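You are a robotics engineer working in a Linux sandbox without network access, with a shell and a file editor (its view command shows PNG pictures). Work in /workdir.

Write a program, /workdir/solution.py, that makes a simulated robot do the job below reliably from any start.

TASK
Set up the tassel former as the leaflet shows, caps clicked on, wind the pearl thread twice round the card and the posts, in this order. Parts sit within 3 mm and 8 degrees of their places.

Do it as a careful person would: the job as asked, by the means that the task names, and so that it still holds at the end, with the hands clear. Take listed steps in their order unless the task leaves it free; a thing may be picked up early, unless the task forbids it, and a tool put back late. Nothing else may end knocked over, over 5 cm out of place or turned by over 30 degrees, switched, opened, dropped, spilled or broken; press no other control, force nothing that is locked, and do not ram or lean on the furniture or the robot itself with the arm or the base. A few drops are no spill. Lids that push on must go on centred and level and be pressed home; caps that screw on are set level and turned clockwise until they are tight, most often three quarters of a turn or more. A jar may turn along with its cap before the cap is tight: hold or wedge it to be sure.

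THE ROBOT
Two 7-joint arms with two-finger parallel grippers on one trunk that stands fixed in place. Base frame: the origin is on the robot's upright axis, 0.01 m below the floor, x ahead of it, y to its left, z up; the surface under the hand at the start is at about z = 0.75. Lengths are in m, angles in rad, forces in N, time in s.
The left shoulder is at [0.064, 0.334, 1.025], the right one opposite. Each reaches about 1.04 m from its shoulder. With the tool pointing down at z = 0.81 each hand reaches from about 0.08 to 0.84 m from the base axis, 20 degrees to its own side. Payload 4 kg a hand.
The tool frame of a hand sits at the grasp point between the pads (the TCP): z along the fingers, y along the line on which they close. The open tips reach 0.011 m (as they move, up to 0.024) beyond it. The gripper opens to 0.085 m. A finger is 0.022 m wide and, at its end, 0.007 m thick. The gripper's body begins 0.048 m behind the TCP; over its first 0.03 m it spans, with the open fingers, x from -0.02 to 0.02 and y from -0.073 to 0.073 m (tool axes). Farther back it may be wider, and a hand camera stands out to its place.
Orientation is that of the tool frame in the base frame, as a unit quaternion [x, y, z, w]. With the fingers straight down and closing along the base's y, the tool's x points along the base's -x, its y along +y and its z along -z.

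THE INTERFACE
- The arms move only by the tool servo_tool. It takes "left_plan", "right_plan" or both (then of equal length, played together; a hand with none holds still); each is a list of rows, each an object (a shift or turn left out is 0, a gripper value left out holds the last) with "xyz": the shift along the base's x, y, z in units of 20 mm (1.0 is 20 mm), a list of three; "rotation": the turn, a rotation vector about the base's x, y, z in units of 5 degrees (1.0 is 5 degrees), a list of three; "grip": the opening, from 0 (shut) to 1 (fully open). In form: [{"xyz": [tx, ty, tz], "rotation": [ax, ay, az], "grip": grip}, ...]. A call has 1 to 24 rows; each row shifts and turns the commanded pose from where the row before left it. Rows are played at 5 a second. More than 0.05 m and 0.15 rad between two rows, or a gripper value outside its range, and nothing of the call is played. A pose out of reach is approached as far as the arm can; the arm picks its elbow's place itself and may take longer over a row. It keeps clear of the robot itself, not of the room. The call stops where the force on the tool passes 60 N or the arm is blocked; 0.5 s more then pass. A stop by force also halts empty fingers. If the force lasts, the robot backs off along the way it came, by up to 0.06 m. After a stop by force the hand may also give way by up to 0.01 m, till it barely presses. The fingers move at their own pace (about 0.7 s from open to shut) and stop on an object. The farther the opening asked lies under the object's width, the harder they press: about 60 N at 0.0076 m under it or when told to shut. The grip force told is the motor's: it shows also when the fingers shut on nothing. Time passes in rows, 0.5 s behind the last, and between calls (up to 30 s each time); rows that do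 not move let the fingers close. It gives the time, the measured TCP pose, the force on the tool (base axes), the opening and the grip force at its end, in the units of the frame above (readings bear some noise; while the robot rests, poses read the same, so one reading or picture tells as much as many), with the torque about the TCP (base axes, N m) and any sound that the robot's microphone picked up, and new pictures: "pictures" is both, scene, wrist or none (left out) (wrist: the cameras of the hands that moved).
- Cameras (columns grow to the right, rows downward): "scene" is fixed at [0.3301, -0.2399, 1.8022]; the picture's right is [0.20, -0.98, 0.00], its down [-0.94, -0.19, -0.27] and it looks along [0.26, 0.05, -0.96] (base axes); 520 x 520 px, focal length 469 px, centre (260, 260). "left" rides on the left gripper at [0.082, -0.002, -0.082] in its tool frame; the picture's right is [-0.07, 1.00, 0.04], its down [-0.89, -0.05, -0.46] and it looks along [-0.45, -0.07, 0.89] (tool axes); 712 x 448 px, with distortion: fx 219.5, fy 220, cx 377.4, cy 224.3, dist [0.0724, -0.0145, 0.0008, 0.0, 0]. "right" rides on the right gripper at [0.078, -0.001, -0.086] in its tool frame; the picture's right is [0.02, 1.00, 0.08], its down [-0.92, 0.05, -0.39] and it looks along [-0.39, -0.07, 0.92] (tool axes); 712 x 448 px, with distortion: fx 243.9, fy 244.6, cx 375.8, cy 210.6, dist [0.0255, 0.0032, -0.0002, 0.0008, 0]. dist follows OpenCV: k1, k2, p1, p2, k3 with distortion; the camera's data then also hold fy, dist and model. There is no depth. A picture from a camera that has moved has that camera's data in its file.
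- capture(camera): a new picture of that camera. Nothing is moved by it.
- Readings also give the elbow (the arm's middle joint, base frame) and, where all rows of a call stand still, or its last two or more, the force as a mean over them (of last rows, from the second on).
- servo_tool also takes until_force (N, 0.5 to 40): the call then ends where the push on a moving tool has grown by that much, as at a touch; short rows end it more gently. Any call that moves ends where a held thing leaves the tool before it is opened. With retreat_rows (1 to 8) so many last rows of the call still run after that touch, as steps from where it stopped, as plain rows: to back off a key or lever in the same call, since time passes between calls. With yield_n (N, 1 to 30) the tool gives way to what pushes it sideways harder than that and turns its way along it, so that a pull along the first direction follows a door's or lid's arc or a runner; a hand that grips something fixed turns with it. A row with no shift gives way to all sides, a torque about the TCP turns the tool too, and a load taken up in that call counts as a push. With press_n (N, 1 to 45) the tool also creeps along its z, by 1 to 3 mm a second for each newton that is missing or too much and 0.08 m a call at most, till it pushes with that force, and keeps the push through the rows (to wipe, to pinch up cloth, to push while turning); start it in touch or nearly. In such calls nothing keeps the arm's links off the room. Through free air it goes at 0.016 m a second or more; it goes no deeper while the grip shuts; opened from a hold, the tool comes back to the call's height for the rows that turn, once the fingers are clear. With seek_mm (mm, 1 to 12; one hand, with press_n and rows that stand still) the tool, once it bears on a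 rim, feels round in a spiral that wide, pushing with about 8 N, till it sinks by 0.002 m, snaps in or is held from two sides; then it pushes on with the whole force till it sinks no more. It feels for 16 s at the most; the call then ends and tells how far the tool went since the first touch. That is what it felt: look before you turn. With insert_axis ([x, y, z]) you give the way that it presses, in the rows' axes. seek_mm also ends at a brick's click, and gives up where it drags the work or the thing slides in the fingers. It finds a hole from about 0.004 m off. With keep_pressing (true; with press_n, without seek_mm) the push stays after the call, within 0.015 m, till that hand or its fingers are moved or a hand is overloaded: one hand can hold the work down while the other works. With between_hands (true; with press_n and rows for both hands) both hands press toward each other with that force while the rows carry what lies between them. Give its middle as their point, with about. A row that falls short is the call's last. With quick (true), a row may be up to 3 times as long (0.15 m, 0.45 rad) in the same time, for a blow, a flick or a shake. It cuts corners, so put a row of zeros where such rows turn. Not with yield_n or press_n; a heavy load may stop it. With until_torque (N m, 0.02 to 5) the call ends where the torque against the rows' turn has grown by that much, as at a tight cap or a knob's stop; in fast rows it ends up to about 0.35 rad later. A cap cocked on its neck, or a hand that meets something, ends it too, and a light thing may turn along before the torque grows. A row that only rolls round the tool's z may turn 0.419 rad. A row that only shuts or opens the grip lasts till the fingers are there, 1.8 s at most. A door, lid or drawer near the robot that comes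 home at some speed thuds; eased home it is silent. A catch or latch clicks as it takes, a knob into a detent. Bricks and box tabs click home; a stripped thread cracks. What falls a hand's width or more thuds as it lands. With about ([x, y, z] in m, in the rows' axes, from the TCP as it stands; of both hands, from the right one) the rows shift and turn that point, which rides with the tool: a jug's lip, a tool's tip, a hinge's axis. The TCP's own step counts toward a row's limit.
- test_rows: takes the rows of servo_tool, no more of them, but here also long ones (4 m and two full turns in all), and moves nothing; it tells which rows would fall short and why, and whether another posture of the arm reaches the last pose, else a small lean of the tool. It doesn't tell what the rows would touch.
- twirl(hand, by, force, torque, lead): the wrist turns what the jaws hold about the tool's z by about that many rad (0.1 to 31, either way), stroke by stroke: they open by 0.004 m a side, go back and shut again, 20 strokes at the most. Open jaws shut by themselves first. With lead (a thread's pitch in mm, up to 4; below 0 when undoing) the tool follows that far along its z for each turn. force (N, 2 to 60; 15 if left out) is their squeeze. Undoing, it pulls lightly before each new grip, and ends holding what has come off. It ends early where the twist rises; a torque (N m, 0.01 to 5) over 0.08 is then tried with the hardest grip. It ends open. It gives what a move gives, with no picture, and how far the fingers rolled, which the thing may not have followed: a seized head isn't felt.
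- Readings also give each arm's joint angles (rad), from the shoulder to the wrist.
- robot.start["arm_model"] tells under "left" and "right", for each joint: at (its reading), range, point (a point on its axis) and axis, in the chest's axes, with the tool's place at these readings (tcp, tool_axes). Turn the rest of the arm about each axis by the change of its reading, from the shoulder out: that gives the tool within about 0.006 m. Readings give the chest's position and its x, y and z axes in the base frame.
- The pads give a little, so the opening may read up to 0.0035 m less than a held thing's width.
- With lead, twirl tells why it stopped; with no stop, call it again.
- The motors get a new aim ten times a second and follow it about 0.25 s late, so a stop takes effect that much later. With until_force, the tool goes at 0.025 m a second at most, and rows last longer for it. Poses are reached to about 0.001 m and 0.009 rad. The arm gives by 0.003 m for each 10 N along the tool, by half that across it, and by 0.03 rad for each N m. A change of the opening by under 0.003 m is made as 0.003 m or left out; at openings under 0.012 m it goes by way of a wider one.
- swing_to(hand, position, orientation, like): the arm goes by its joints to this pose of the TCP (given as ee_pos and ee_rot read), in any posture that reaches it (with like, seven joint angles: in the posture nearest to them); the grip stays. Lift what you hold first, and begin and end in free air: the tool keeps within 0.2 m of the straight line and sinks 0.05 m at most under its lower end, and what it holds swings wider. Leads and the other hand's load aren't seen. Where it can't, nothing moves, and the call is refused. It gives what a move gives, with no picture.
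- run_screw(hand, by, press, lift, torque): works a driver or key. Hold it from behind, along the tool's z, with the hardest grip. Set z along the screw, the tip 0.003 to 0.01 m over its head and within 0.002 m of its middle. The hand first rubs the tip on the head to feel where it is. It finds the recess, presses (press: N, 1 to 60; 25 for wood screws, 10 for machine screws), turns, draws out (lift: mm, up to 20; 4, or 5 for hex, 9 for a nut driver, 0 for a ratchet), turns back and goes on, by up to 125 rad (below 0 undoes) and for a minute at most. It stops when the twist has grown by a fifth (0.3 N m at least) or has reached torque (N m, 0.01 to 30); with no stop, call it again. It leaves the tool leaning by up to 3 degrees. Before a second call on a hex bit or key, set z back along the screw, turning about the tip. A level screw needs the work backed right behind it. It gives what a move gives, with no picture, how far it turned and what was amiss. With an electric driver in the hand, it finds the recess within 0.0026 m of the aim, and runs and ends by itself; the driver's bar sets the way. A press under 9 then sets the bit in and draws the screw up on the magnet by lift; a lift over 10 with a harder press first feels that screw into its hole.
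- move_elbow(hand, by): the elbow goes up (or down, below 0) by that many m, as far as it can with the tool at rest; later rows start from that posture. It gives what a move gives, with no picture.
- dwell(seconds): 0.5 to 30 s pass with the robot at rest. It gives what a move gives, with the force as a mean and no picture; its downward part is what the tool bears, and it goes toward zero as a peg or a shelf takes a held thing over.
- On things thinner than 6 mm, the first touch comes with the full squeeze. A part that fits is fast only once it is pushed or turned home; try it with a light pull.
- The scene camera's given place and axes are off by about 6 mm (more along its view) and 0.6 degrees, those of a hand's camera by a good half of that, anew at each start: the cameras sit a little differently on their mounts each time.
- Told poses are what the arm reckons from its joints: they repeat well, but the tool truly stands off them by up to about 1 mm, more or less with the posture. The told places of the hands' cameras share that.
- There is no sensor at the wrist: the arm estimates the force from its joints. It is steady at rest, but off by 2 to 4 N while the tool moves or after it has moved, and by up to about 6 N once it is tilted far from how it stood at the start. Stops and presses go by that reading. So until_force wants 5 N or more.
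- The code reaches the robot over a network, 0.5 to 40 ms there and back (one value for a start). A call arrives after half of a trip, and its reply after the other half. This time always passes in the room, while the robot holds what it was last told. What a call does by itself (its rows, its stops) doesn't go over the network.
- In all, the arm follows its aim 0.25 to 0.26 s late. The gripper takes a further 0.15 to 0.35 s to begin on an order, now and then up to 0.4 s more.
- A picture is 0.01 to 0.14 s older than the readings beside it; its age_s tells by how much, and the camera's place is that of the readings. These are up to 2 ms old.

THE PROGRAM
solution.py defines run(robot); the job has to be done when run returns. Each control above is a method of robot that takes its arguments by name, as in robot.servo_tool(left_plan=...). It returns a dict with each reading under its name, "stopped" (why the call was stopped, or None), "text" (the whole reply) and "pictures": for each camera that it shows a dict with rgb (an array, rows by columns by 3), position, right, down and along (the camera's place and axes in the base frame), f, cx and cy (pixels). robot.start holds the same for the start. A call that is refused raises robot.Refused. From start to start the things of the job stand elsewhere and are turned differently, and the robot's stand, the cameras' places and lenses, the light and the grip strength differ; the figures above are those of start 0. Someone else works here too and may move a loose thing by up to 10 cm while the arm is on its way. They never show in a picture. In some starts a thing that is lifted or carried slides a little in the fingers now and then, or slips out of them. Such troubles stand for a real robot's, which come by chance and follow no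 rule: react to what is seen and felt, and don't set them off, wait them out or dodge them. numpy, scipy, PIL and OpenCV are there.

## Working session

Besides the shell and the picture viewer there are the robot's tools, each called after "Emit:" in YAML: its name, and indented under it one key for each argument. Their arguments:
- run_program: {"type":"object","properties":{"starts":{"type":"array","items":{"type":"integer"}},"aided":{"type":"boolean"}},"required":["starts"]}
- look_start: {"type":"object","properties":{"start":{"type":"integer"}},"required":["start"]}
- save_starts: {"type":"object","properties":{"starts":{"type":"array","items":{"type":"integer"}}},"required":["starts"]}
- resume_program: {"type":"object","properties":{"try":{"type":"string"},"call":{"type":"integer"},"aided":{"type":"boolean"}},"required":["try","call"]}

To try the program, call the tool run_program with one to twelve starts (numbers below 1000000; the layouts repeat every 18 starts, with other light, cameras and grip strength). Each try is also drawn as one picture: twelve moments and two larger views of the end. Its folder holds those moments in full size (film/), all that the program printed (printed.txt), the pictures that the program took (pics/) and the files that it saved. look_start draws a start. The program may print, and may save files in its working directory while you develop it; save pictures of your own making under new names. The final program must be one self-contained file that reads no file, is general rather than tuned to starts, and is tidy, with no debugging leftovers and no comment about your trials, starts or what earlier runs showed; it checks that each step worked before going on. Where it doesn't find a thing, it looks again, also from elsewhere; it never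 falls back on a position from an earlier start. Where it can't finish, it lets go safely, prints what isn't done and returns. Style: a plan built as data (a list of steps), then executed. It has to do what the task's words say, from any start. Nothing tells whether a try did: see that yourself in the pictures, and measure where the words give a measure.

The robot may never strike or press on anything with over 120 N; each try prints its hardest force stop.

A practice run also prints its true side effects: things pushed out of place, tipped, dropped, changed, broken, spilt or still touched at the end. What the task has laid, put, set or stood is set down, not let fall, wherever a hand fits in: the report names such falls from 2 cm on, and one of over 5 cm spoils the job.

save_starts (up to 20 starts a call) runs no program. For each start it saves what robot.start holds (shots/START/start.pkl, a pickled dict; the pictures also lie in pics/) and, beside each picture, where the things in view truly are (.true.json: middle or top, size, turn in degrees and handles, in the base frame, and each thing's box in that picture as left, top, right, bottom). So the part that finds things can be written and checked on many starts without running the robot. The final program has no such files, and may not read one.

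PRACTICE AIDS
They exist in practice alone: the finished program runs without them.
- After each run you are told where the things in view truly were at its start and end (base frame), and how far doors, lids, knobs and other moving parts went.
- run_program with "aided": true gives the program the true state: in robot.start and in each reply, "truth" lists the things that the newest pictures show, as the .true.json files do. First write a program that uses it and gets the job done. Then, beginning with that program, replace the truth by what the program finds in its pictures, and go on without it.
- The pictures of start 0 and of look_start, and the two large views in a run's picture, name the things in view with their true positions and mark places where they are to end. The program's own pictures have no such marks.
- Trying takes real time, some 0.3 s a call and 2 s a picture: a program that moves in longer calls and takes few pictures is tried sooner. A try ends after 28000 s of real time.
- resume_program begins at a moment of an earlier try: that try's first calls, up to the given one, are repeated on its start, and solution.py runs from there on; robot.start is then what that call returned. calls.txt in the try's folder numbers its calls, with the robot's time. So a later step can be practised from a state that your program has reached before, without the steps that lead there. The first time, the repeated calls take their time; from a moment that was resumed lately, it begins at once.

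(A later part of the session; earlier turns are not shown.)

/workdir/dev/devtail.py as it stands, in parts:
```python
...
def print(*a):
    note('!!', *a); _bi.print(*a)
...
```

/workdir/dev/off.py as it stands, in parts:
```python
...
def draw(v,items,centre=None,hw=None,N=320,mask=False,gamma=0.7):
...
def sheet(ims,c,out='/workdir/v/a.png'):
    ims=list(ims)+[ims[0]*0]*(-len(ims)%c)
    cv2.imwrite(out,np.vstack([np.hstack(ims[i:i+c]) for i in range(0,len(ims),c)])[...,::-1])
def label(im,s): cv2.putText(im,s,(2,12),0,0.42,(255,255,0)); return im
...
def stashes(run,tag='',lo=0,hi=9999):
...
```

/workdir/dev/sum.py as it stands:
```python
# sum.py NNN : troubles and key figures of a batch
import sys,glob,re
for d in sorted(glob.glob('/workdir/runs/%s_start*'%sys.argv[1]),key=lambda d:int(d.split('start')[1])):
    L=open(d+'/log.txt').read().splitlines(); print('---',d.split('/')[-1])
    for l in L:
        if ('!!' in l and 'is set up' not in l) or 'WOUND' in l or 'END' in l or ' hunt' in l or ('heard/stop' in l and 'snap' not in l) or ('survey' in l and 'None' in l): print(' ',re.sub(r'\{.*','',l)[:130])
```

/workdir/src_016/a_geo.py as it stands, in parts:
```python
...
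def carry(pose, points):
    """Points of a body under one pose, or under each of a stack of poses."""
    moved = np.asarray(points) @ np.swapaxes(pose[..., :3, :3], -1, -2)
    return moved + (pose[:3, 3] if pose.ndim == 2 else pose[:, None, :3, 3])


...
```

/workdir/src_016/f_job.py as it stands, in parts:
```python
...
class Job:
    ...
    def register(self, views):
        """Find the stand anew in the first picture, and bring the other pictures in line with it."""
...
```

Emit:
run_program:
  starts: [27,36,100,101,104,105,106,107,109,110,111,112]
  aided: true

```text
start 27: the program ran to its end; ended at 746 s after 302 calls; force stops 0; side effects: none; picture: runs/016_start27/film.png
truly, at the start (base frame, m): grooved post middle [0.699, -0.367, 0.803], turned 92.0 degrees; post collar middle [0.573, 0.049, 0.74], turned 78.0 degrees; grooved post middle [0.701, -0.431, 0.803], turned 92.0 degrees; post collar middle [0.493, -0.194, 0.746], turned 8.0 degrees; laminate former card middle [0.628, -0.401, 0.783], turned -88.0 degrees; red post cap middle [0.561, -0.488, 0.743], turned 156.0 degrees; red post cap middle [0.498, -0.331, 0.743], turned -2.0 degrees; pearl thread middle [0.682, 0.109, 0.739]; card top [0.614, -0.216, 0.82], turned 102.0 degrees; teal end bead middle [0.533, 0.159, 0.742], turned 145.0 degrees
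truly, at the end (base frame, m): grooved post middle [0.626, -0.273, 0.819], turned 102.0 degrees; post collar middle [0.626, -0.273, 0.785], turned 102.0 degrees; grooved post middle [0.614, -0.217, 0.819], turned 102.0 degrees; post collar middle [0.615, -0.217, 0.785], turned -78.0 degrees; laminate former card middle [0.62, -0.245, 0.83], turned -78.0 degrees; red post cap middle [0.614, -0.217, 0.879], turned 72.0 degrees; red post cap middle [0.626, -0.273, 0.879], turned 95.0 degrees; pearl thread middle [0.667, -0.136, 0.769]; card top [0.614, -0.216, 0.82], turned 102.0 degrees; teal end bead middle [0.573, -0.34, 0.753], turned 104.0 degrees; winding stand middle [0.62, -0.245, 0.762], turned -78.0 degrees; maroon winding board middle [0.627, -0.236, 0.748], turned -88.0 degrees; pink kurti middle [0.661, -0.769, 0.766], its own corners (two of the hem, then the upper outer ends) [[0.654, -0.69, 0.736], [0.664, -0.762, 0.735], [0.564, -0.821, 0.735], [0.736, -0.712, 0.735]], the middle of its top edge [0.64, -0.853, 0.739], 20% lying open
The former is set up and the thread is wound twice round it.

start 36: the program ran to its end; ended at 854 s after 338 calls; force stops 0; side effects: none; picture: runs/016_start36/film.png
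truly, at the start (base frame, m): grooved post middle [0.647, -0.35, 0.815], turned 81.0 degrees; post collar middle [0.522, -0.25, 0.764], turned 148.0 degrees; grooved post middle [0.676, -0.425, 0.815], turned 94.0 degrees; post collar middle [0.496, -0.068, 0.764], turned -169.0 degrees; laminate former card middle [0.606, -0.401, 0.796], turned -86.0 degrees; red post cap middle [0.508, -0.388, 0.767], turned 145.0 degrees; red post cap middle [0.648, -0.517, 0.758], turned 19.0 degrees; pearl thread middle [0.758, 0.2, 0.753]; card top [0.619, -0.221, 0.831], turned 92.0 degrees; pink kurti middle [0.605, -0.777, 0.781], its own corners (two of the hem, then the upper outer ends) [[0.605, -0.697, 0.751], [0.609, -0.77, 0.751], [0.504, -0.82, 0.751], [0.685, -0.726, 0.751]], the middle of its top edge [0.578, -0.859, 0.755], 20% lying open
truly, at the end (base frame, m): grooved post middle [0.621, -0.276, 0.83], turned 92.0 degrees; post collar middle [0.621, -0.276, 0.798], turned 92.0 degrees; grooved post middle [0.619, -0.222, 0.83], turned 91.0 degrees; post collar middle [0.62, -0.222, 0.798], turned 92.0 degrees; laminate former card middle [0.62, -0.249, 0.84], turned -88.0 degrees; red post cap middle [0.62, -0.222, 0.887], turned -146.0 degrees; red post cap middle [0.621, -0.276, 0.887], turned 93.0 degrees; pearl thread middle [0.669, -0.132, 0.784]; card top [0.619, -0.221, 0.831], turned 92.0 degrees; teal end bead middle [0.55, -0.332, 0.766], turned -114.0 degrees; winding stand middle [0.62, -0.249, 0.776], turned -88.0 degrees; maroon winding board middle [0.598, -0.245, 0.763], turned -86.0 degrees; pink kurti middle [0.605, -0.777, 0.781], its own corners (two of the hem, then the upper outer ends) [[0.605, -0.697, 0.751], [0.609, -0.77, 0.751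], [0.504, -0.82, 0.751], [0.685, -0.726, 0.751]], the middle of its top edge [0.578, -0.859, 0.755], 20% lying open; former leaflet middle [0.853, -0.283, 0.882], turned -93.0 degrees
cap clicked on the right post: the cap slipped out of the fingers
The former is set up and the thread is wound twice round it.

start 100: the program ran to its end; ended at 708 s after 292 calls; force stops 0; side effects: none; picture: runs/016_start100/film.png
truly, at the start (base frame, m): grooved post middle [0.674, -0.28, 0.818], turned 87.0 degrees; post collar middle [0.514, -0.087, 0.765], turned 91.0 degrees; grooved post middle [0.651, -0.337, 0.818], turned 85.0 degrees; post collar middle [0.532, -0.202, 0.765], turned 154.0 degrees; laminate former card middle [0.601, -0.309, 0.798], turned -93.0 degrees; red post cap middle [0.493, -0.262, 0.768], turned 125.0 degrees; red post cap middle [0.516, -0.411, 0.758], turned -171.0 degrees; pearl thread middle [0.733, 0.293, 0.755]; card top [0.624, -0.099, 0.835], turned 73.0 degrees; winding stand middle [0.615, -0.127, 0.777], turned -107.0 degrees; brass bush middle [0.745, 0.063, 1.407], turned -93.0 degrees; brass bush middle [0.742, 0.008, 1.407], turned -93.0 degrees; pink kurti middle [0.603, -0.678, 0.781], its own corners (two of the hem, then the upper outer ends) [[0.603, -0.599, 0.751], [0.607, -0.672, 0.751], [0.502, -0.722, 0.75], [0.683, -0.628, 0.75]], the middle of its top edge [0.575, -0.761, 0.754], 20% lying open; black spacer middle [0.748, 0.123, 1.412], turned -93.0 degrees; maroon winding board middle [0.613, -0.145, 0.763], turned -93.0 degrees; brass bush middle [0.739, -0.047, 1.407], turned -93.0 degrees
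truly, at the end (base frame, m): grooved post middle [0.623, -0.1, 0.834], turned 73.0 degrees; post collar middle [0.606, -0.154, 0.8], turned 73.0 degrees; grooved post middle [0.607, -0.154, 0.834], turned 73.0 degrees; post collar middle [0.624, -0.099, 0.8], turned 73.0 degrees; laminate former card middle [0.615, -0.127, 0.845], turned -108.0 degrees; red post cap middle [0.607, -0.154, 0.894], turned -157.0 degrees; red post cap middle [0.623, -0.1, 0.894], turned -124.0 degrees; pearl thread middle [0.64, -0.027, 0.786]; card top [0.624, -0.099, 0.835], turned 73.0 degrees; pink kurti middle [0.603, -0.678, 0.781], its own corners (two of the hem, then the upper outer ends) [[0.603, -0.599, 0.751], [0.607, -0.672, 0.751], [0.502, -0.722, 0.75], [0.683, -0.628, 0.75]], the middle of its top edge [0.575, -0.761, 0.754], 20% lying open; teal end bead middle [0.532, -0.197, 0.766], turned 33.0 degrees; maroon winding board middle [0.613, -0.145, 0.763], turned -93.0 degrees; winding stand middle [0.615, -0.127, 0.777], turned -107.0 degrees; reel holder middle [0.811, 0.197, 0.772], turned -107.0 degrees
The former is set up and the thread is wound twice round it.

start 101: the program ran to its end; ended at 791 s after 337 calls; force stops 0; side effects: none; picture: runs/016_start101/film.png
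truly, at the start (base frame, m): grooved post middle [0.754, -0.217, 0.799], turned 95.0 degrees; post collar middle [0.595, 0.004, 0.748], turned -7.0 degrees; grooved post middle [0.751, -0.302, 0.799], turned 89.0 degrees; post collar middle [0.55, -0.101, 0.738], turned 159.0 degrees; laminate former card middle [0.682, -0.27, 0.78], turned -91.0 degrees; red post cap middle [0.599, -0.303, 0.751], turned 81.0 degrees; red post cap middle [0.711, -0.4, 0.741], turned 48.0 degrees; pearl thread middle [0.745, 0.311, 0.738]; card top [0.701, -0.078, 0.816], turned 103.0 degrees; maroon winding board middle [0.689, -0.111, 0.746], turned -91.0 degrees; winding stand middle [0.708, -0.105, 0.759], turned -77.0 degrees; pink kurti middle [0.695, -0.644, 0.764], its own corners (two of the hem, then the upper outer ends) [[0.693, -0.565, 0.734], [0.699, -0.637, 0.734], [0.596, -0.691, 0.734], [0.773, -0.591, 0.734]], the middle of its top edge [0.67, -0.728, 0.738], 20% lying open
truly, at the end (base frame, m): grooved post middle [0.714, -0.132, 0.815], turned 103.0 degrees; post collar middle [0.714, -0.133, 0.782], turned -77.0 degrees; grooved post middle [0.702, -0.078, 0.815], turned 103.0 degrees; post collar middle [0.702, -0.078, 0.782], turned 103.0 degrees; laminate former card middle [0.708, -0.105, 0.826], turned -77.0 degrees; red post cap middle [0.714, -0.132, 0.873], turned 161.0 degrees; red post cap middle [0.702, -0.078, 0.873], turned 79.0 degrees; pearl thread middle [0.73, 0.004, 0.767]; card top [0.701, -0.078, 0.816], turned 103.0 degrees; pink kurti middle [0.695, -0.644, 0.764], its own corners (two of the hem, then the upper outer ends) [[0.693, -0.565, 0.734], [0.699, -0.637, 0.734], [0.596, -0.691, 0.734], [0.773, -0.591, 0.734]], the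 middle of its top edge [0.67, -0.728, 0.738], 20% lying open; teal end bead middle [0.649, -0.204, 0.75], turned -54.0 degrees
cap clicked on the left post: the cap is no longer under the hand
The former is set up and the thread is wound twice round it.

start 104: the program ran to its end; ended at 782 s after 315 calls; force stops 0; side effects: none; picture: runs/016_start104/film.png
truly, at the start (base frame, m): grooved post middle [0.681, -0.345, 0.809], turned 92.0 degrees; post collar middle [0.565, -0.015, 0.758], turned -175.0 degrees; grooved post middle [0.694, -0.412, 0.809], turned 84.0 degrees; post collar middle [0.581, 0.072, 0.748], turned -63.0 degrees; laminate former card middle [0.628, -0.374, 0.79], turned -96.0 degrees; red post cap middle [0.531, -0.463, 0.751], turned 135.0 degrees; red post cap middle [0.509, -0.153, 0.751], turned 146.0 degrees; pearl thread middle [0.786, 0.216, 0.748]; card top [0.668, -0.176, 0.826], turned 90.0 degrees; maroon winding board middle [0.649, -0.216, 0.756], turned -96.0 degrees; winding stand middle [0.668, -0.204, 0.769], turned -90.0 degrees
truly, at the end (base frame, m): grooved post middle [0.667, -0.232, 0.824], turned 90.0 degrees; post collar middle [0.667, -0.233, 0.792], turned 89.0 degrees; grooved post middle [0.668, -0.177, 0.824], turned 89.0 degrees; post collar middle [0.669, -0.177, 0.792], turned -90.0 degrees; laminate former card middle [0.668, -0.204, 0.835], turned -91.0 degrees; red post cap middle [0.667, -0.232, 0.882], turned 144.0 degrees; red post cap middle [0.668, -0.177, 0.882], turned -76.0 degrees; pearl thread middle [0.732, -0.101, 0.778]; card top [0.668, -0.176, 0.826], turned 90.0 degrees; teal end bead middle [0.591, -0.284, 0.759], turned 83.0 degrees;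 pink kurti middle [0.61, -0.749, 0.774], its own corners (two of the hem, then the upper outer ends) [[0.614, -0.669, 0.744], [0.614, -0.742, 0.744], [0.507, -0.787, 0.744], [0.692, -0.702, 0.744]], the middle of its top edge [0.578, -0.829, 0.747], 20% lying open; maroon winding board middle [0.649, -0.216, 0.756], turned -96.0 degrees; winding stand middle [0.668, -0.204, 0.769], turned -90.0 degrees
The former is set up and the thread is wound twice round it.

start 105: the program ran to its end; ended at 1466 s after 609 calls; force stops 0; side effects: none; picture: runs/016_start105/film.png
truly, at the start (base frame, m): grooved post middle [0.707, -0.294, 0.797], turned 85.0 degrees; post collar middle [0.567, -0.184, 0.746], turned -21.0 degrees; grooved post middle [0.726, -0.365, 0.797], turned 83.0 degrees; post collar middle [0.596, -0.051, 0.746], turned 117.0 degrees; laminate former card middle [0.661, -0.328, 0.778], turned -97.0 degrees; red post cap middle [0.53, -0.336, 0.74], turned -169.0 degrees; red post cap middle [0.531, -0.266, 0.74], turned -168.0 degrees; pearl thread middle [0.78, 0.222, 0.736]; card top [0.701, -0.159, 0.814], turned 69.0 degrees; winding stand middle [0.691, -0.185, 0.758], turned -111.0 degrees; maroon winding board middle [0.682, -0.171, 0.744], turned -97.0 degrees; brass bush middle [0.825, 0.029, 1.389], turned -97.0 degrees; brass bush middle [0.819, -0.026, 1.389], turned -97.0 degrees; black spacer middle [0.832, 0.088, 1.394], turned -97.0 degrees; brass bush middle [0.813, -0.081, 1.389], turned -97.0 degrees
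truly, at the end (base frame, m): grooved post middle [0.681, -0.211, 0.812], turned 69.0 degrees; post collar middle [0.701, -0.159, 0.78], turned -111.0 degrees; grooved post middle [0.701, -0.159, 0.812], turned 69.0 degrees; post collar middle [0.681, -0.211, 0.78], turned 69.0 degrees; laminate former card middle [0.691, -0.185, 0.823], turned -112.0 degrees; red post cap middle [0.681, -0.211, 0.87], turned -99.0 degrees; red post cap middle [0.701, -0.159, 0.87], turned -145.0 degrees; pearl thread middle [0.717, -0.087, 0.764]; card top [0.701, -0.159, 0.814], turned 69.0 degrees; teal end bead middle [0.596, -0.243, 0.749], turned -161.0 degrees; pink kurti middle [0.64, -0.703, 0.763], its own corners (two of the hem, then the upper outer ends) [[0.645, -0.624, 0.733], [0.645, -0.697, 0.733], [0.537, -0.741, 0.732], [0.723, -0.657, 0.732]], the middle of its top edge [0.608, -0.784, 0.736], 20% lying open; winding stand middle [0.691, -0.185, 0.758], turned -111.0 degrees; maroon winding board middle [0.682, -0.171, 0.744], turned -97.0 degrees
cap clicked on the right post: the cap is no longer under the hand
thread wound twice round: the former has come apart
thread wound twice round: the former has come apart
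thread wound twice round: the former has come apart
thread wound twice round: the fingers did not get the bead properly
thread wound twice round: the former has come apart
thread wound twice round: the former has come apart
thread wound twice round: the former has come apart
thread wound twice round: the former has come apart
thread wound twice round: the former has come apart
thread wound twice round: the former has come apart
thread wound twice round: the former has come apart
thread wound twice round: the former has come apart
thread wound twice round: the former has come apart
thread wound twice round: the former has come apart
thread wound twice round: the former has come apart
thread wound twice round: the former has come apart
thread wound twice round: the former has come apart
thread wound twice round: the former has come apart
thread wound twice round: the former has come apart
Not done: thread wound twice round

start 106: the program ran to its end; ended at 815 s after 332 calls; force stops 0; side effects: none; picture: runs/016_start106/film.png
truly, at the start (base frame, m): grooved post middle [0.688, -0.286, 0.805], turned 90.0 degrees; post collar middle [0.638, 0.112, 0.745], turned 19.0 degrees; grooved post middle [0.668, -0.36, 0.805], turned 99.0 degrees; post collar middle [0.573, -0.011, 0.755], turned -80.0 degrees; laminate former card middle [0.62, -0.317, 0.786], turned -90.0 degrees; red post cap middle [0.529, -0.19, 0.757], turned 109.0 degrees; red post cap middle [0.549, -0.08, 0.757], turned 136.0 degrees; pearl thread middle [0.749, 0.294, 0.743]; card top [0.633, -0.108, 0.822], turned 86.0 degrees; winding stand middle [0.631, -0.135, 0.766], turned -94.0 degrees; maroon winding board middle [0.623, -0.16, 0.753], turned -90.0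 degrees; pink kurti middle [0.637, -0.698, 0.771], its own corners (two of the hem, then the upper outer ends) [[0.632, -0.619, 0.741], [0.641, -0.691, 0.741], [0.539, -0.748, 0.741], [0.713, -0.643, 0.741]], the middle of its top edge [0.615, -0.782, 0.745], 20% lying open
truly, at the end (base frame, m): grooved post middle [0.629, -0.162, 0.82], turned 86.0 degrees; post collar middle [0.634, -0.108, 0.788], turned -94.0 degrees; grooved post middle [0.634, -0.108, 0.82], turned 85.0 degrees; post collar middle [0.63, -0.163, 0.788], turned -95.0 degrees; laminate former card middle [0.631, -0.135, 0.831], turned -95.0 degrees; red post cap middle [0.627, -0.162, 0.878], turned 170.0 degrees; red post cap middle [0.633, -0.109, 0.878], turned -176.0 degrees; pearl thread middle [0.702, -0.026, 0.776]; card top [0.634, -0.108, 0.822], turned 86.0 degrees; teal end bead middle [0.552, -0.208, 0.757], turned -119.0 degrees; pink kurti middle [0.637, -0.698, 0.771], its own corners (two of the hem, then the upper outer ends) [[0.632, -0.619, 0.741], [0.641, -0.691, 0.741], [0.539, -0.748, 0.741], [0.713, -0.643, 0.741]], the middle of its top edge [0.615, -0.782, 0.745], 20% lying open; maroon winding board middle [0.624, -0.16, 0.753], turned -90.0 degrees; winding stand middle [0.632, -0.135, 0.766], turned -94.0 degrees
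collar on the left post: the collar is no longer under the hand
The former is set up and the thread is wound twice round it.

start 107: the program ran to its end; ended at 762 s after 328 calls; force stops 0; side effects: none; picture: runs/016_start107/film.png
truly, at the start (base frame, m): grooved post middle [0.773, -0.236, 0.801], turned 112.0 degrees; post collar middle [0.521, -0.017, 0.741], turned 61.0 degrees; grooved post middle [0.761, -0.316, 0.801], turned 96.0 degrees; post collar middle [0.539, -0.325, 0.741], turned -34.0 degrees; laminate former card middle [0.69, -0.294, 0.782], turned -84.0 degrees; red post cap middle [0.684, -0.417, 0.744], turned -123.0 degrees; red post cap middle [0.764, -0.382, 0.744], turned 176.0 degrees; pearl thread middle [0.777, 0.331, 0.739]; card top [0.661, -0.122, 0.817], turned 110.0 degrees; winding stand middle [0.67, -0.148, 0.761], turned -70.0 degrees; maroon winding board middle [0.677, -0.139, 0.748], turned -84.0 degrees; pink kurti middle [0.715, -0.659, 0.767], its own corners (two of the hem, then the upper outer ends) [[0.706, -0.58, 0.737], [0.718, -0.652, 0.737], [0.62, -0.713, 0.737], [0.789, -0.6, 0.737]], the middle of its top edge [0.697, -0.744, 0.74], 20% lying open
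truly, at the end (base frame, m): grooved post middle [0.661, -0.122, 0.816], turned 110.0 degrees; post collar middle [0.68, -0.174, 0.784], turned 110.0 degrees; grooved post middle [0.679, -0.173, 0.816], turned 110.0 degrees; post collar middle [0.661, -0.122, 0.784], turned -70.0 degrees; laminate former card middle [0.67, -0.148, 0.826], turned -71.0 degrees; red post cap middle [0.661, -0.123, 0.872], turned -36.0 degrees; red post cap middle [0.678, -0.174, 0.872], turned -158.0 degrees; pearl thread middle [0.721, -0.044, 0.772]; card top [0.661, -0.122, 0.817], turned 110.0 degrees; teal end bead middle [0.633, -0.253, 0.752], turned 5.0 degrees; pink kurti middle [0.715, -0.659, 0.767], its own corners (two of the hem, then the upper outer ends) [[0.706, -0.58, 0.737], [0.718, -0.652, 0.737], [0.62, -0.713, 0.737], [0.789, -0.6, 0.737]], the middle of its top edge [0.697, -0.744, 0.74], 20% lying open; winding stand middle [0.67, -0.148, 0.761], turned -70.0 degrees
The former is set up and the thread is wound twice round it.

start 109: the program ran to its end; ended at 740 s after 299 calls; force stops 0; side effects: none; picture: runs/016_start109/film.png
truly, at the start (base frame, m): grooved post middle [0.658, -0.304, 0.817], turned 89.0 degrees; post collar middle [0.469, -0.103, 0.762], turned -141.0 degrees; grooved post middle [0.657, -0.365, 0.817], turned 89.0 degrees; post collar middle [0.498, -0.017, 0.765], turned -135.0 degrees; laminate former card middle [0.588, -0.334, 0.797], turned -91.0 degrees; red post cap middle [0.494, -0.185, 0.768], turned 175.0 degrees; red post cap middle [0.689, -0.389, 0.768], turned 150.0 degrees; pearl thread middle [0.681, 0.241, 0.754]; card top [0.62, -0.15, 0.834], turned 75.0 degrees; winding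 stand middle [0.613, -0.177, 0.776], turned -105.0 degrees; maroon winding board middle [0.593, -0.174, 0.763], turned -91.0 degrees; teal end bead middle [0.597, 0.329, 0.759], turned 97.0 degrees; reel holder middle [0.812, 0.184, 0.773], turned -83.0 degrees
truly, at the end (base frame, m): grooved post middle [0.605, -0.204, 0.832], turned 75.0 degrees; post collar middle [0.62, -0.15, 0.799], turned 75.0 degrees; grooved post middle [0.62, -0.15, 0.832], turned 75.0 degrees; post collar middle [0.605, -0.205, 0.799], turned -105.0 degrees; laminate former card middle [0.612, -0.177, 0.843], turned -106.0 degrees; red post cap middle [0.604, -0.203, 0.891], turned -156.0 degrees; red post cap middle [0.62, -0.151, 0.891], turned -128.0 degrees; pearl thread middle [0.638, -0.069, 0.787]; card top [0.62, -0.15, 0.834], turned 75.0 degrees; teal end bead middle [0.509, -0.256, 0.768], turned -112.0 degrees; pink kurti middle [0.606, -0.708, 0.782], its own corners (two of the hem, then the upper outer ends) [[0.602, -0.628, 0.751], [0.61, -0.701, 0.751], [0.507, -0.756, 0.751], [0.683, -0.654, 0.751]], the middle of its top edge [0.582, -0.791, 0.755], 20% lying open; winding stand middle [0.613, -0.177, 0.776], turned -105.0 degrees; maroon winding board middle [0.593, -0.174, 0.763], turned -91.0 degrees; reel holder middle [0.812, 0.184, 0.773], turned -83.0 degrees
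The former is set up and the thread is wound twice round it.

start 110: the program ran to its end; ended at 1561 s after 640 calls; force stops 0; side effects: none; picture: runs/016_start110/film.png
truly, at the start (base frame, m): grooved post middle [0.673, -0.264, 0.8], turned 86.0 degrees; post collar middle [0.58, 0.04, 0.749], turned 84.0 degrees; grooved post middle [0.669, -0.325, 0.8], turned 86.0 degrees; post collar middle [0.487, -0.022, 0.739], turned -68.0 degrees; laminate former card middle [0.602, -0.29, 0.781], turned -94.0 degrees; red post cap middle [0.531, -0.11, 0.751], turned 33.0 degrees; red post cap middle [0.525, -0.412, 0.742], turned 81.0 degrees; pearl thread middle [0.761, 0.244, 0.737]; card top [0.631, -0.083, 0.817], turned 79.0 degrees; winding stand middle [0.625, -0.11, 0.76], turned -101.0 degrees; maroon winding board middle [0.616, -0.133, 0.747], turned -94.0 degrees; pink kurti middle [0.599, -0.666, 0.765], its own corners (two of the hem, then the upper outer ends) [[0.599, -0.586, 0.735], [0.603, -0.659, 0.735], [0.497, -0.708, 0.735], [0.679, -0.616, 0.735]], the middle of its top edge [0.57, -0.748, 0.739], 20% lying open; teal end bead middle [0.657, 0.332, 0.743], turned 125.0 degrees
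truly, at the end (base frame, m): grooved post middle [0.62, -0.137, 0.815], turned 79.0 degrees; post collar middle [0.62, -0.138, 0.783], turned 78.0 degrees; grooved post middle [0.631, -0.083, 0.815], turned 79.0 degrees; post collar middle [0.631, -0.083, 0.783], turned -101.0 degrees; laminate former card middle [0.626, -0.11, 0.826], turned -102.0 degrees; red post cap middle [0.62, -0.137, 0.873], turned 107.0 degrees; red post cap middle [0.631, -0.083, 0.873], turned 94.0 degrees; pearl thread middle [0.701, -0.033, 0.764]; card top [0.631, -0.083, 0.817], turned 79.0 degrees; pink kurti middle [0.599, -0.666, 0.765], its own corners (two of the hem, then the upper outer ends) [[0.599, -0.586, 0.735], [0.603, -0.659, 0.735], [0.497, -0.708, 0.735], [0.679, -0.616, 0.735]], the middle of its top edge [0.57, -0.748, 0.739], 20% lying open; teal end bead middle [0.539, -0.184, 0.752], turned -160.0 degrees; maroon winding board middle [0.616, -0.133, 0.747], turned -94.0 degrees
thread wound twice round: the former has come apart
thread wound twice round: the former has come apart
thread wound twice round: the former has come apart
thread wound twice round: the former has come apart
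thread wound twice round: the former has come apart
thread wound twice round: the former has come apart
thread wound twice round: the former has come apart
thread wound twice round: the former has come apart
thread wound twice round: the former has come apart
thread wound twice round: the former has come apart
thread wound twice round: the former has come apart
thread wound twice round: the former has come apart
thread wound twice round: the former has come apart
thread wound twice round: the former has come apart
thread wound twice round: the former has come apart
thread wound twice round: the former has come apart
thread wound twice round: the former has come apart
thread wound twice round: the former has come apart
Not done: thread wound twice round

start 111: the program ran to its end; ended at 749 s after 313 calls; force stops 0; side effects: none; picture: runs/016_start111/film.png
truly, at the start (base frame, m): grooved post middle [0.669, -0.257, 0.801], turned 85.0 degrees; post collar middle [0.499, 0.167, 0.739], turned 23.0 degrees; grooved post middle [0.684, -0.296, 0.801], turned 92.0 degrees; post collar middle [0.515, -0.059, 0.749], turned 172.0 degrees; laminate former card middle [0.613, -0.268, 0.781], turned -88.0 degrees; red post cap middle [0.629, -0.348, 0.742], turned -136.0 degrees; red post cap middle [0.538, -0.332, 0.751], turned 15.0 degrees; pearl thread middle [0.704, 0.316, 0.737]; card top [0.613, -0.091, 0.817], turned 94.0 degrees; winding stand middle [0.615, -0.119, 0.76], turned -86.0 degrees; maroon winding board middle [0.609, -0.108, 0.747], turned -88.0 degrees; pink kurti middle [0.65, -0.64, 0.765], its own corners (two of the hem, then the upper outer ends) [[0.642, -0.561, 0.735], [0.653, -0.632, 0.735], [0.554,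 -0.693, 0.734], [0.725, -0.582, 0.734]], the middle of its top edge [0.631, -0.724, 0.738], 20% lying open
truly, at the end (base frame, m): grooved post middle [0.618, -0.147, 0.816], turned 94.0 degrees; post collar middle [0.618, -0.147, 0.783], turned -86.0 degrees; grooved post middle [0.613, -0.091, 0.816], turned 94.0 degrees; post collar middle [0.614, -0.091, 0.783], turned 94.0 degrees; laminate former card middle [0.616, -0.119, 0.827], turned -84.0 degrees; red post cap middle [0.613, -0.091, 0.875], turned -134.0 degrees; red post cap middle [0.618, -0.147, 0.875], turned 23.0 degrees; pearl thread middle [0.687, -0.019, 0.77]; card top [0.613, -0.091, 0.817], turned 94.0 degrees; pink kurti middle [0.65, -0.64, 0.765], its own corners (two of the hem, then the upper outer ends) [[0.642, -0.561, 0.735], [0.653, -0.632, 0.735], [0.554, -0.693, 0.734], [0.725, -0.582, 0.734]], the middle of its top edge [0.631, -0.724, 0.738], 20% lying open; teal end bead middle [0.555, -0.211, 0.75], turned -159.0 degrees; reel holder middle [0.812, 0.24, 0.756], turned -92.0 degrees; winding stand middle [0.616, -0.119, 0.76], turned -86.0 degrees
The former is set up and the thread is wound twice round it.

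start 112: the program ran to its end; ended at 701 s after 314 calls; force stops 0; side effects: none; picture: runs/016_start112/film.png
truly, at the start (base frame, m): grooved post middle [0.78, -0.223, 0.81], turned 94.0 degrees; post collar middle [0.668, 0.103, 0.756], turned 102.0 degrees; grooved post middle [0.763, -0.299, 0.81], turned 77.0 degrees; post collar middle [0.619, -0.188, 0.756], turned -172.0 degrees; laminate former card middle [0.71, -0.261, 0.79], turned -86.0 degrees; red post cap middle [0.568, -0.143, 0.749], turned -53.0 degrees; red post cap middle [0.638, -0.115, 0.759], turned -67.0 degrees; pearl thread middle [0.779, 0.268, 0.744]; card top [0.707, -0.051, 0.827], turned 108.0 degrees; teal end bead middle [0.671, 0.353, 0.75], turned 85.0 degrees; winding stand middle [0.716, -0.079, 0.768], turned -72.0 degrees; maroon winding board middle [0.701, -0.096, 0.754], turned -86.0 degrees
truly, at the end (base frame, m): grooved post middle [0.724, -0.106, 0.825], turned 108.0 degrees; post collar middle [0.725, -0.106, 0.792], turned 108.0 degrees; grooved post middle [0.708, -0.051, 0.825], turned 107.0 degrees; post collar middle [0.708, -0.051, 0.792], turned 108.0 degrees; laminate former card middle [0.716, -0.079, 0.837], turned -74.0 degrees; red post cap middle [0.708, -0.052, 0.886], turned -7.0 degrees; red post cap middle [0.723, -0.107, 0.886], turned -60.0 degrees; pearl thread middle [0.767, 0.016, 0.777]; card top [0.707, -0.051, 0.827], turned 108.0 degrees; pink kurti middle [0.761, -0.626, 0.772], its own corners (two of the hem, then the upper outer ends) [[0.751, -0.548, 0.742], [0.765, -0.619, 0.742], [0.667, -0.683, 0.741], [0.834, -0.566, 0.741]], the middle of its top edge [0.745, -0.712, 0.745], 20% lying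 open; teal end bead middle [0.66, -0.19, 0.758], turned -94.0 degrees
The former is set up and the thread is wound twice round it.
```

```bash
cd /workdir && cp -r src src_016 && python3 dev/sum.py 016 | grep -v 'come apart' | cut -c1-120; for d in runs/016_*; do echo $d $(grep 'cap still' $d/log.txt | head -2 | cut -d' ' -f5-) '|' $(grep ' lay ' $d/log.txt | head -1| cut -d' ' -f4-); done; grep -h ' press' runs/016_*/log.txt | cut -c1-90
```

```text
--- 016_start27
  #301  WOUND -848.7 2 
  #302 END clock 745.8 cpu 107.8 wall 1155.7
--- 016_start36
  #200    heard/stop thud stopped in row 11 (right hand): the held thing left the tool
  #200 !! cap clicked on the right post: the cap slipped out of the fingers
  #245 hunt cap [0.94 0.80 0.80 0.91 0.78 0.77] <-0.9 0.5 0.3 y0 t1/0>
  #337  WOUND -852.5 2 
  #338 END clock 853.7 cpu 143.0 wall 1310.4
--- 016_start100
  #291  WOUND -843.3 2 
  #292 END clock 708.2 cpu 112.9 wall 1125.9
--- 016_start101
  #231 !! cap clicked on the left post: the cap is no longer under the hand
  #336  WOUND -854.7 2 
  #337 END clock 790.7 cpu 132.4 wall 1331.8
--- 016_start104
  #314  WOUND -854.0 2 
  #315 END clock 781.7 cpu 127.3 wall 1222.4
--- 016_start105
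  #193 !! cap clicked on the right post: the cap is no longer under the hand
  #364 !! thread wound twice round: the fingers did not get the bead properly
  #609 !! Not done: thread wound twice round
  #609 END clock 1466.2 cpu 189.3 wall 2228.9
--- 016_start106
  #126 !! collar on the left post: the collar is no longer under the hand
  #331  WOUND -853.8 2 
  #332 END clock 814.5 cpu 125.1 wall 1316.3
--- 016_start107
  #327  WOUND -849.8 3 
  #328 END clock 761.6 cpu 123.2 wall 1270.2
--- 016_start109
  #298  WOUND -848.3 2 
  #299 END clock 740.4 cpu 118.8 wall 1210.5
--- 016_start110
  #640 !! Not done: thread wound twice round
  #640 END clock 1560.7 cpu 192.3 wall 2316.8
--- 016_start111
  #312  WOUND -848.4 3 
  #313 END clock 749.3 cpu 116.9 wall 1226.3
--- 016_start112
  #313  WOUND -854.8 2 
  #314 END clock 701.1 cpu 114.0 wall 1180.4
runs/016_start100 [0.91] [0.42 0.67 0.49] [0.84] [-0.26 -0.73 1.47] | 1.54 [-0.06 -0.10 0.03] [42.8 45.0 0.00]
runs/016_start101 [0.87] [-0.28 0.17 1.37] [0.80] [0.39 -0.70 1.18] | 0.54 [-0.07 -0.09 0.03] [53.2 20.0 0.00]
runs/016_start104 [0.93] [-0.88 0.36 0.53] [0.83] [1.04 -1.04 0.54] | 0.81 [-0.07 -0.09 0.03] [-20.4 20.0 0.00]
runs/016_start105 [0.80] [-1.94 1.36 0.64] [0.00] [0.38 0.79 -0.05] | 0.56 [-0.07 -0.09 0.03] [19.2 20.0 0.00]
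runs/016_start106 [0.94] [-2.2 1.09 0.57] [0.92] [-0.14 -0.74 0.94] | 0.57 [-0.07 -0.09 0.03] [-24.4 20.0 0.00]
runs/016_start107 [0.84] [-1.66 0.37 1.21] [0.82] [0.36 -0.68 1.34] | 0.52 [-0.07 -0.09 0.03] [0.12 20.0 0.00]
runs/016_start109 [0.98] [-1.34 1.11 0.55] [0.84] [-0.08 -0.99 0.55] | 0.96 [-0.06 -0.09 0.03] [45.1 30.0 0.00]
runs/016_start110 [0.76] [0.78 3.0 0.01] [0.00] [0.00 0.00 0.00] | 0.89 [-0.08 -0.09 0.03] [-31.2 35.0 0.00]
runs/016_start111 [0.89] [-0.26 0.10 0.89] [0.75] [-0.05 -1.19 1.10] | 0.64 [-0.07 -0.09 0.03] [44.1 20.0 0.00]
runs/016_start112 [0.74] [-1.40 -0.41 0.65] [0.58] [0.95 -0.83 0.77] | 0.82 [-0.08 -0.09 0.03] [17.5 40.0 0.00]
runs/016_start27 [0.79] [0.02 0.32 1.27] [0.76] [0.36 -1.11 1.20] | 1.01 [-0.07 -0.09 0.03] [-8.3 20.0 0.00]
runs/016_start36 [0.91] [0.03 0.53 0.61] [0.96] [0.09 -1.27 0.59] | 0.56 [-0.07 -0.09 0.03] [-18.6 20.0 0.00]
#197  press True [1.27 1.06 0.09] [-2.1 -3.1 28.8] None
#232  press False [2.1 1.59 0.95] [-1.30 -4.4 25.6] None
#235  press True [2.1 1.99 0.05] [-2.2 -5.9 37.7] None
#215  press True [0.55 0.66 0.49] [-2.7 -1.50 23.7] None
#267  press True [2.2 1.72 0.48] [-1.40 -0.40 21.0] None
#206  press True [2.3 0.26 0.24] [-0.40 -2.0 27.1] None
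#264  press True [1.66 1.22 0.78] [-1.70 -0.80 26.7] None
#222  press True [2.1 0.64 0.35] [-0.10 -1.90 25.7] None
#264  press False [2.6 0.74 1.72] [-0.80 -2.1 25.2] None
#267  press True [2.7 0.84 0.62] [-1.70 -4.6 37.4] None
#229  press True [1.02 0.96 0.44] [1.20 -2.4 28.8] None
#263  press True [0.80 1.23 0.55] [1.70 -2.3 25.5] None
#221  press True [2.2 1.33 0.32] [-2.2 -1.90 22.7] None
#260  press True [0.83 1.18 0.26] [-0.80 -2.3 22.9] None
#203  press True [1.47 0.38 -0.43] [-1.40 -1.50 30.3] None
#235  press True [0.86 1.86 -0.25] [-0.60 -2.1 26.3] None
#197  press False [2.3 1.74 1.69] [-0.40 -2.6 29.5] None
#200  press True [3.6 2.6 2.2] [0.30 -1.00 1.40] stopped in row 13 (r
#234  press False [1.85 1.13 1.70] [0.40 -0.40 24.3] None
#237  press True [3.0 2.0 0.50] [-1.30 -2.5 36.4] None
#206  press False [1.87 1.79 0.73] [-1.40 -0.30 26.6] None
#209  press True [3.6 1.39 0.33] [-1.00 0.90 1.90] stopped in row 13 (r
#241  press False [2.6 1.57 0.69] [-0.80 -0.10 26.9] None
#244  press True [3.4 2.6 -0.41] [-1.80 -2.8 37.1] None
#226  press False [1.85 1.06 1.36] [-1.00 -1.80 21.4] None
#229  press True [1.45 1.86 0.76] [-0.90 -4.2 34.2] None
#261  press False [1.30 1.03 1.51] [0.10 -1.40 23.8] None
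#264  press True [2.9 1.33 0.81] [-1.00 -2.0 33.8] None
#203  press False [2.5 1.48 0.20] [-0.50 1.60 26.3] None
#206  press True [4.4 1.38 -1.20] [-3.0 0.30 40.0] None
#243  press False [3.5 2.0 1.09] [-3.2 0.70 24.3] None
#246  press True [5.3 1.94 1.09] [-2.3 0.60 1.30] stopped in row 13 (r
#229  press True [1.39 0.70 -0.63] [0.00 -1.40 26.0] None
#267  press True [1.37 0.87 0.17] [1.20 -1.30 27.7] None
```

```bash
cd /workdir/dev && cat > t44.py <<'E'
from off import *
ims=[]
for run in sys.argv[1:]:
    s,job,V,part=next(stashes(run,'wound')); b=job.bench; job.register(V)
    caps=[p for p in b.parts if p.kind=='cap']
    print(run,[(p.kind,p.seat,p.place) for p in b.parts if p.kind=='cap'])
    for v in V: ims.append(label(draw(v,[(p.shape,p.pose) for p in caps],carry(b.stand,0.08*Z),0.08,400),run))
sheet(ims,2)
E
python3 t44.py 016_105 016_110
```

```text
016_105 [('cap', -1, array([ 0.68, -0.21,  0.87])), ('cap', 1, array([ 0.7 , -0.16,  0.87]))]
016_110 [('cap', -1, array([ 0.62, -0.14,  0.87])), ('cap', 1, array([ 0.63, -0.08,  0.87]))]
```

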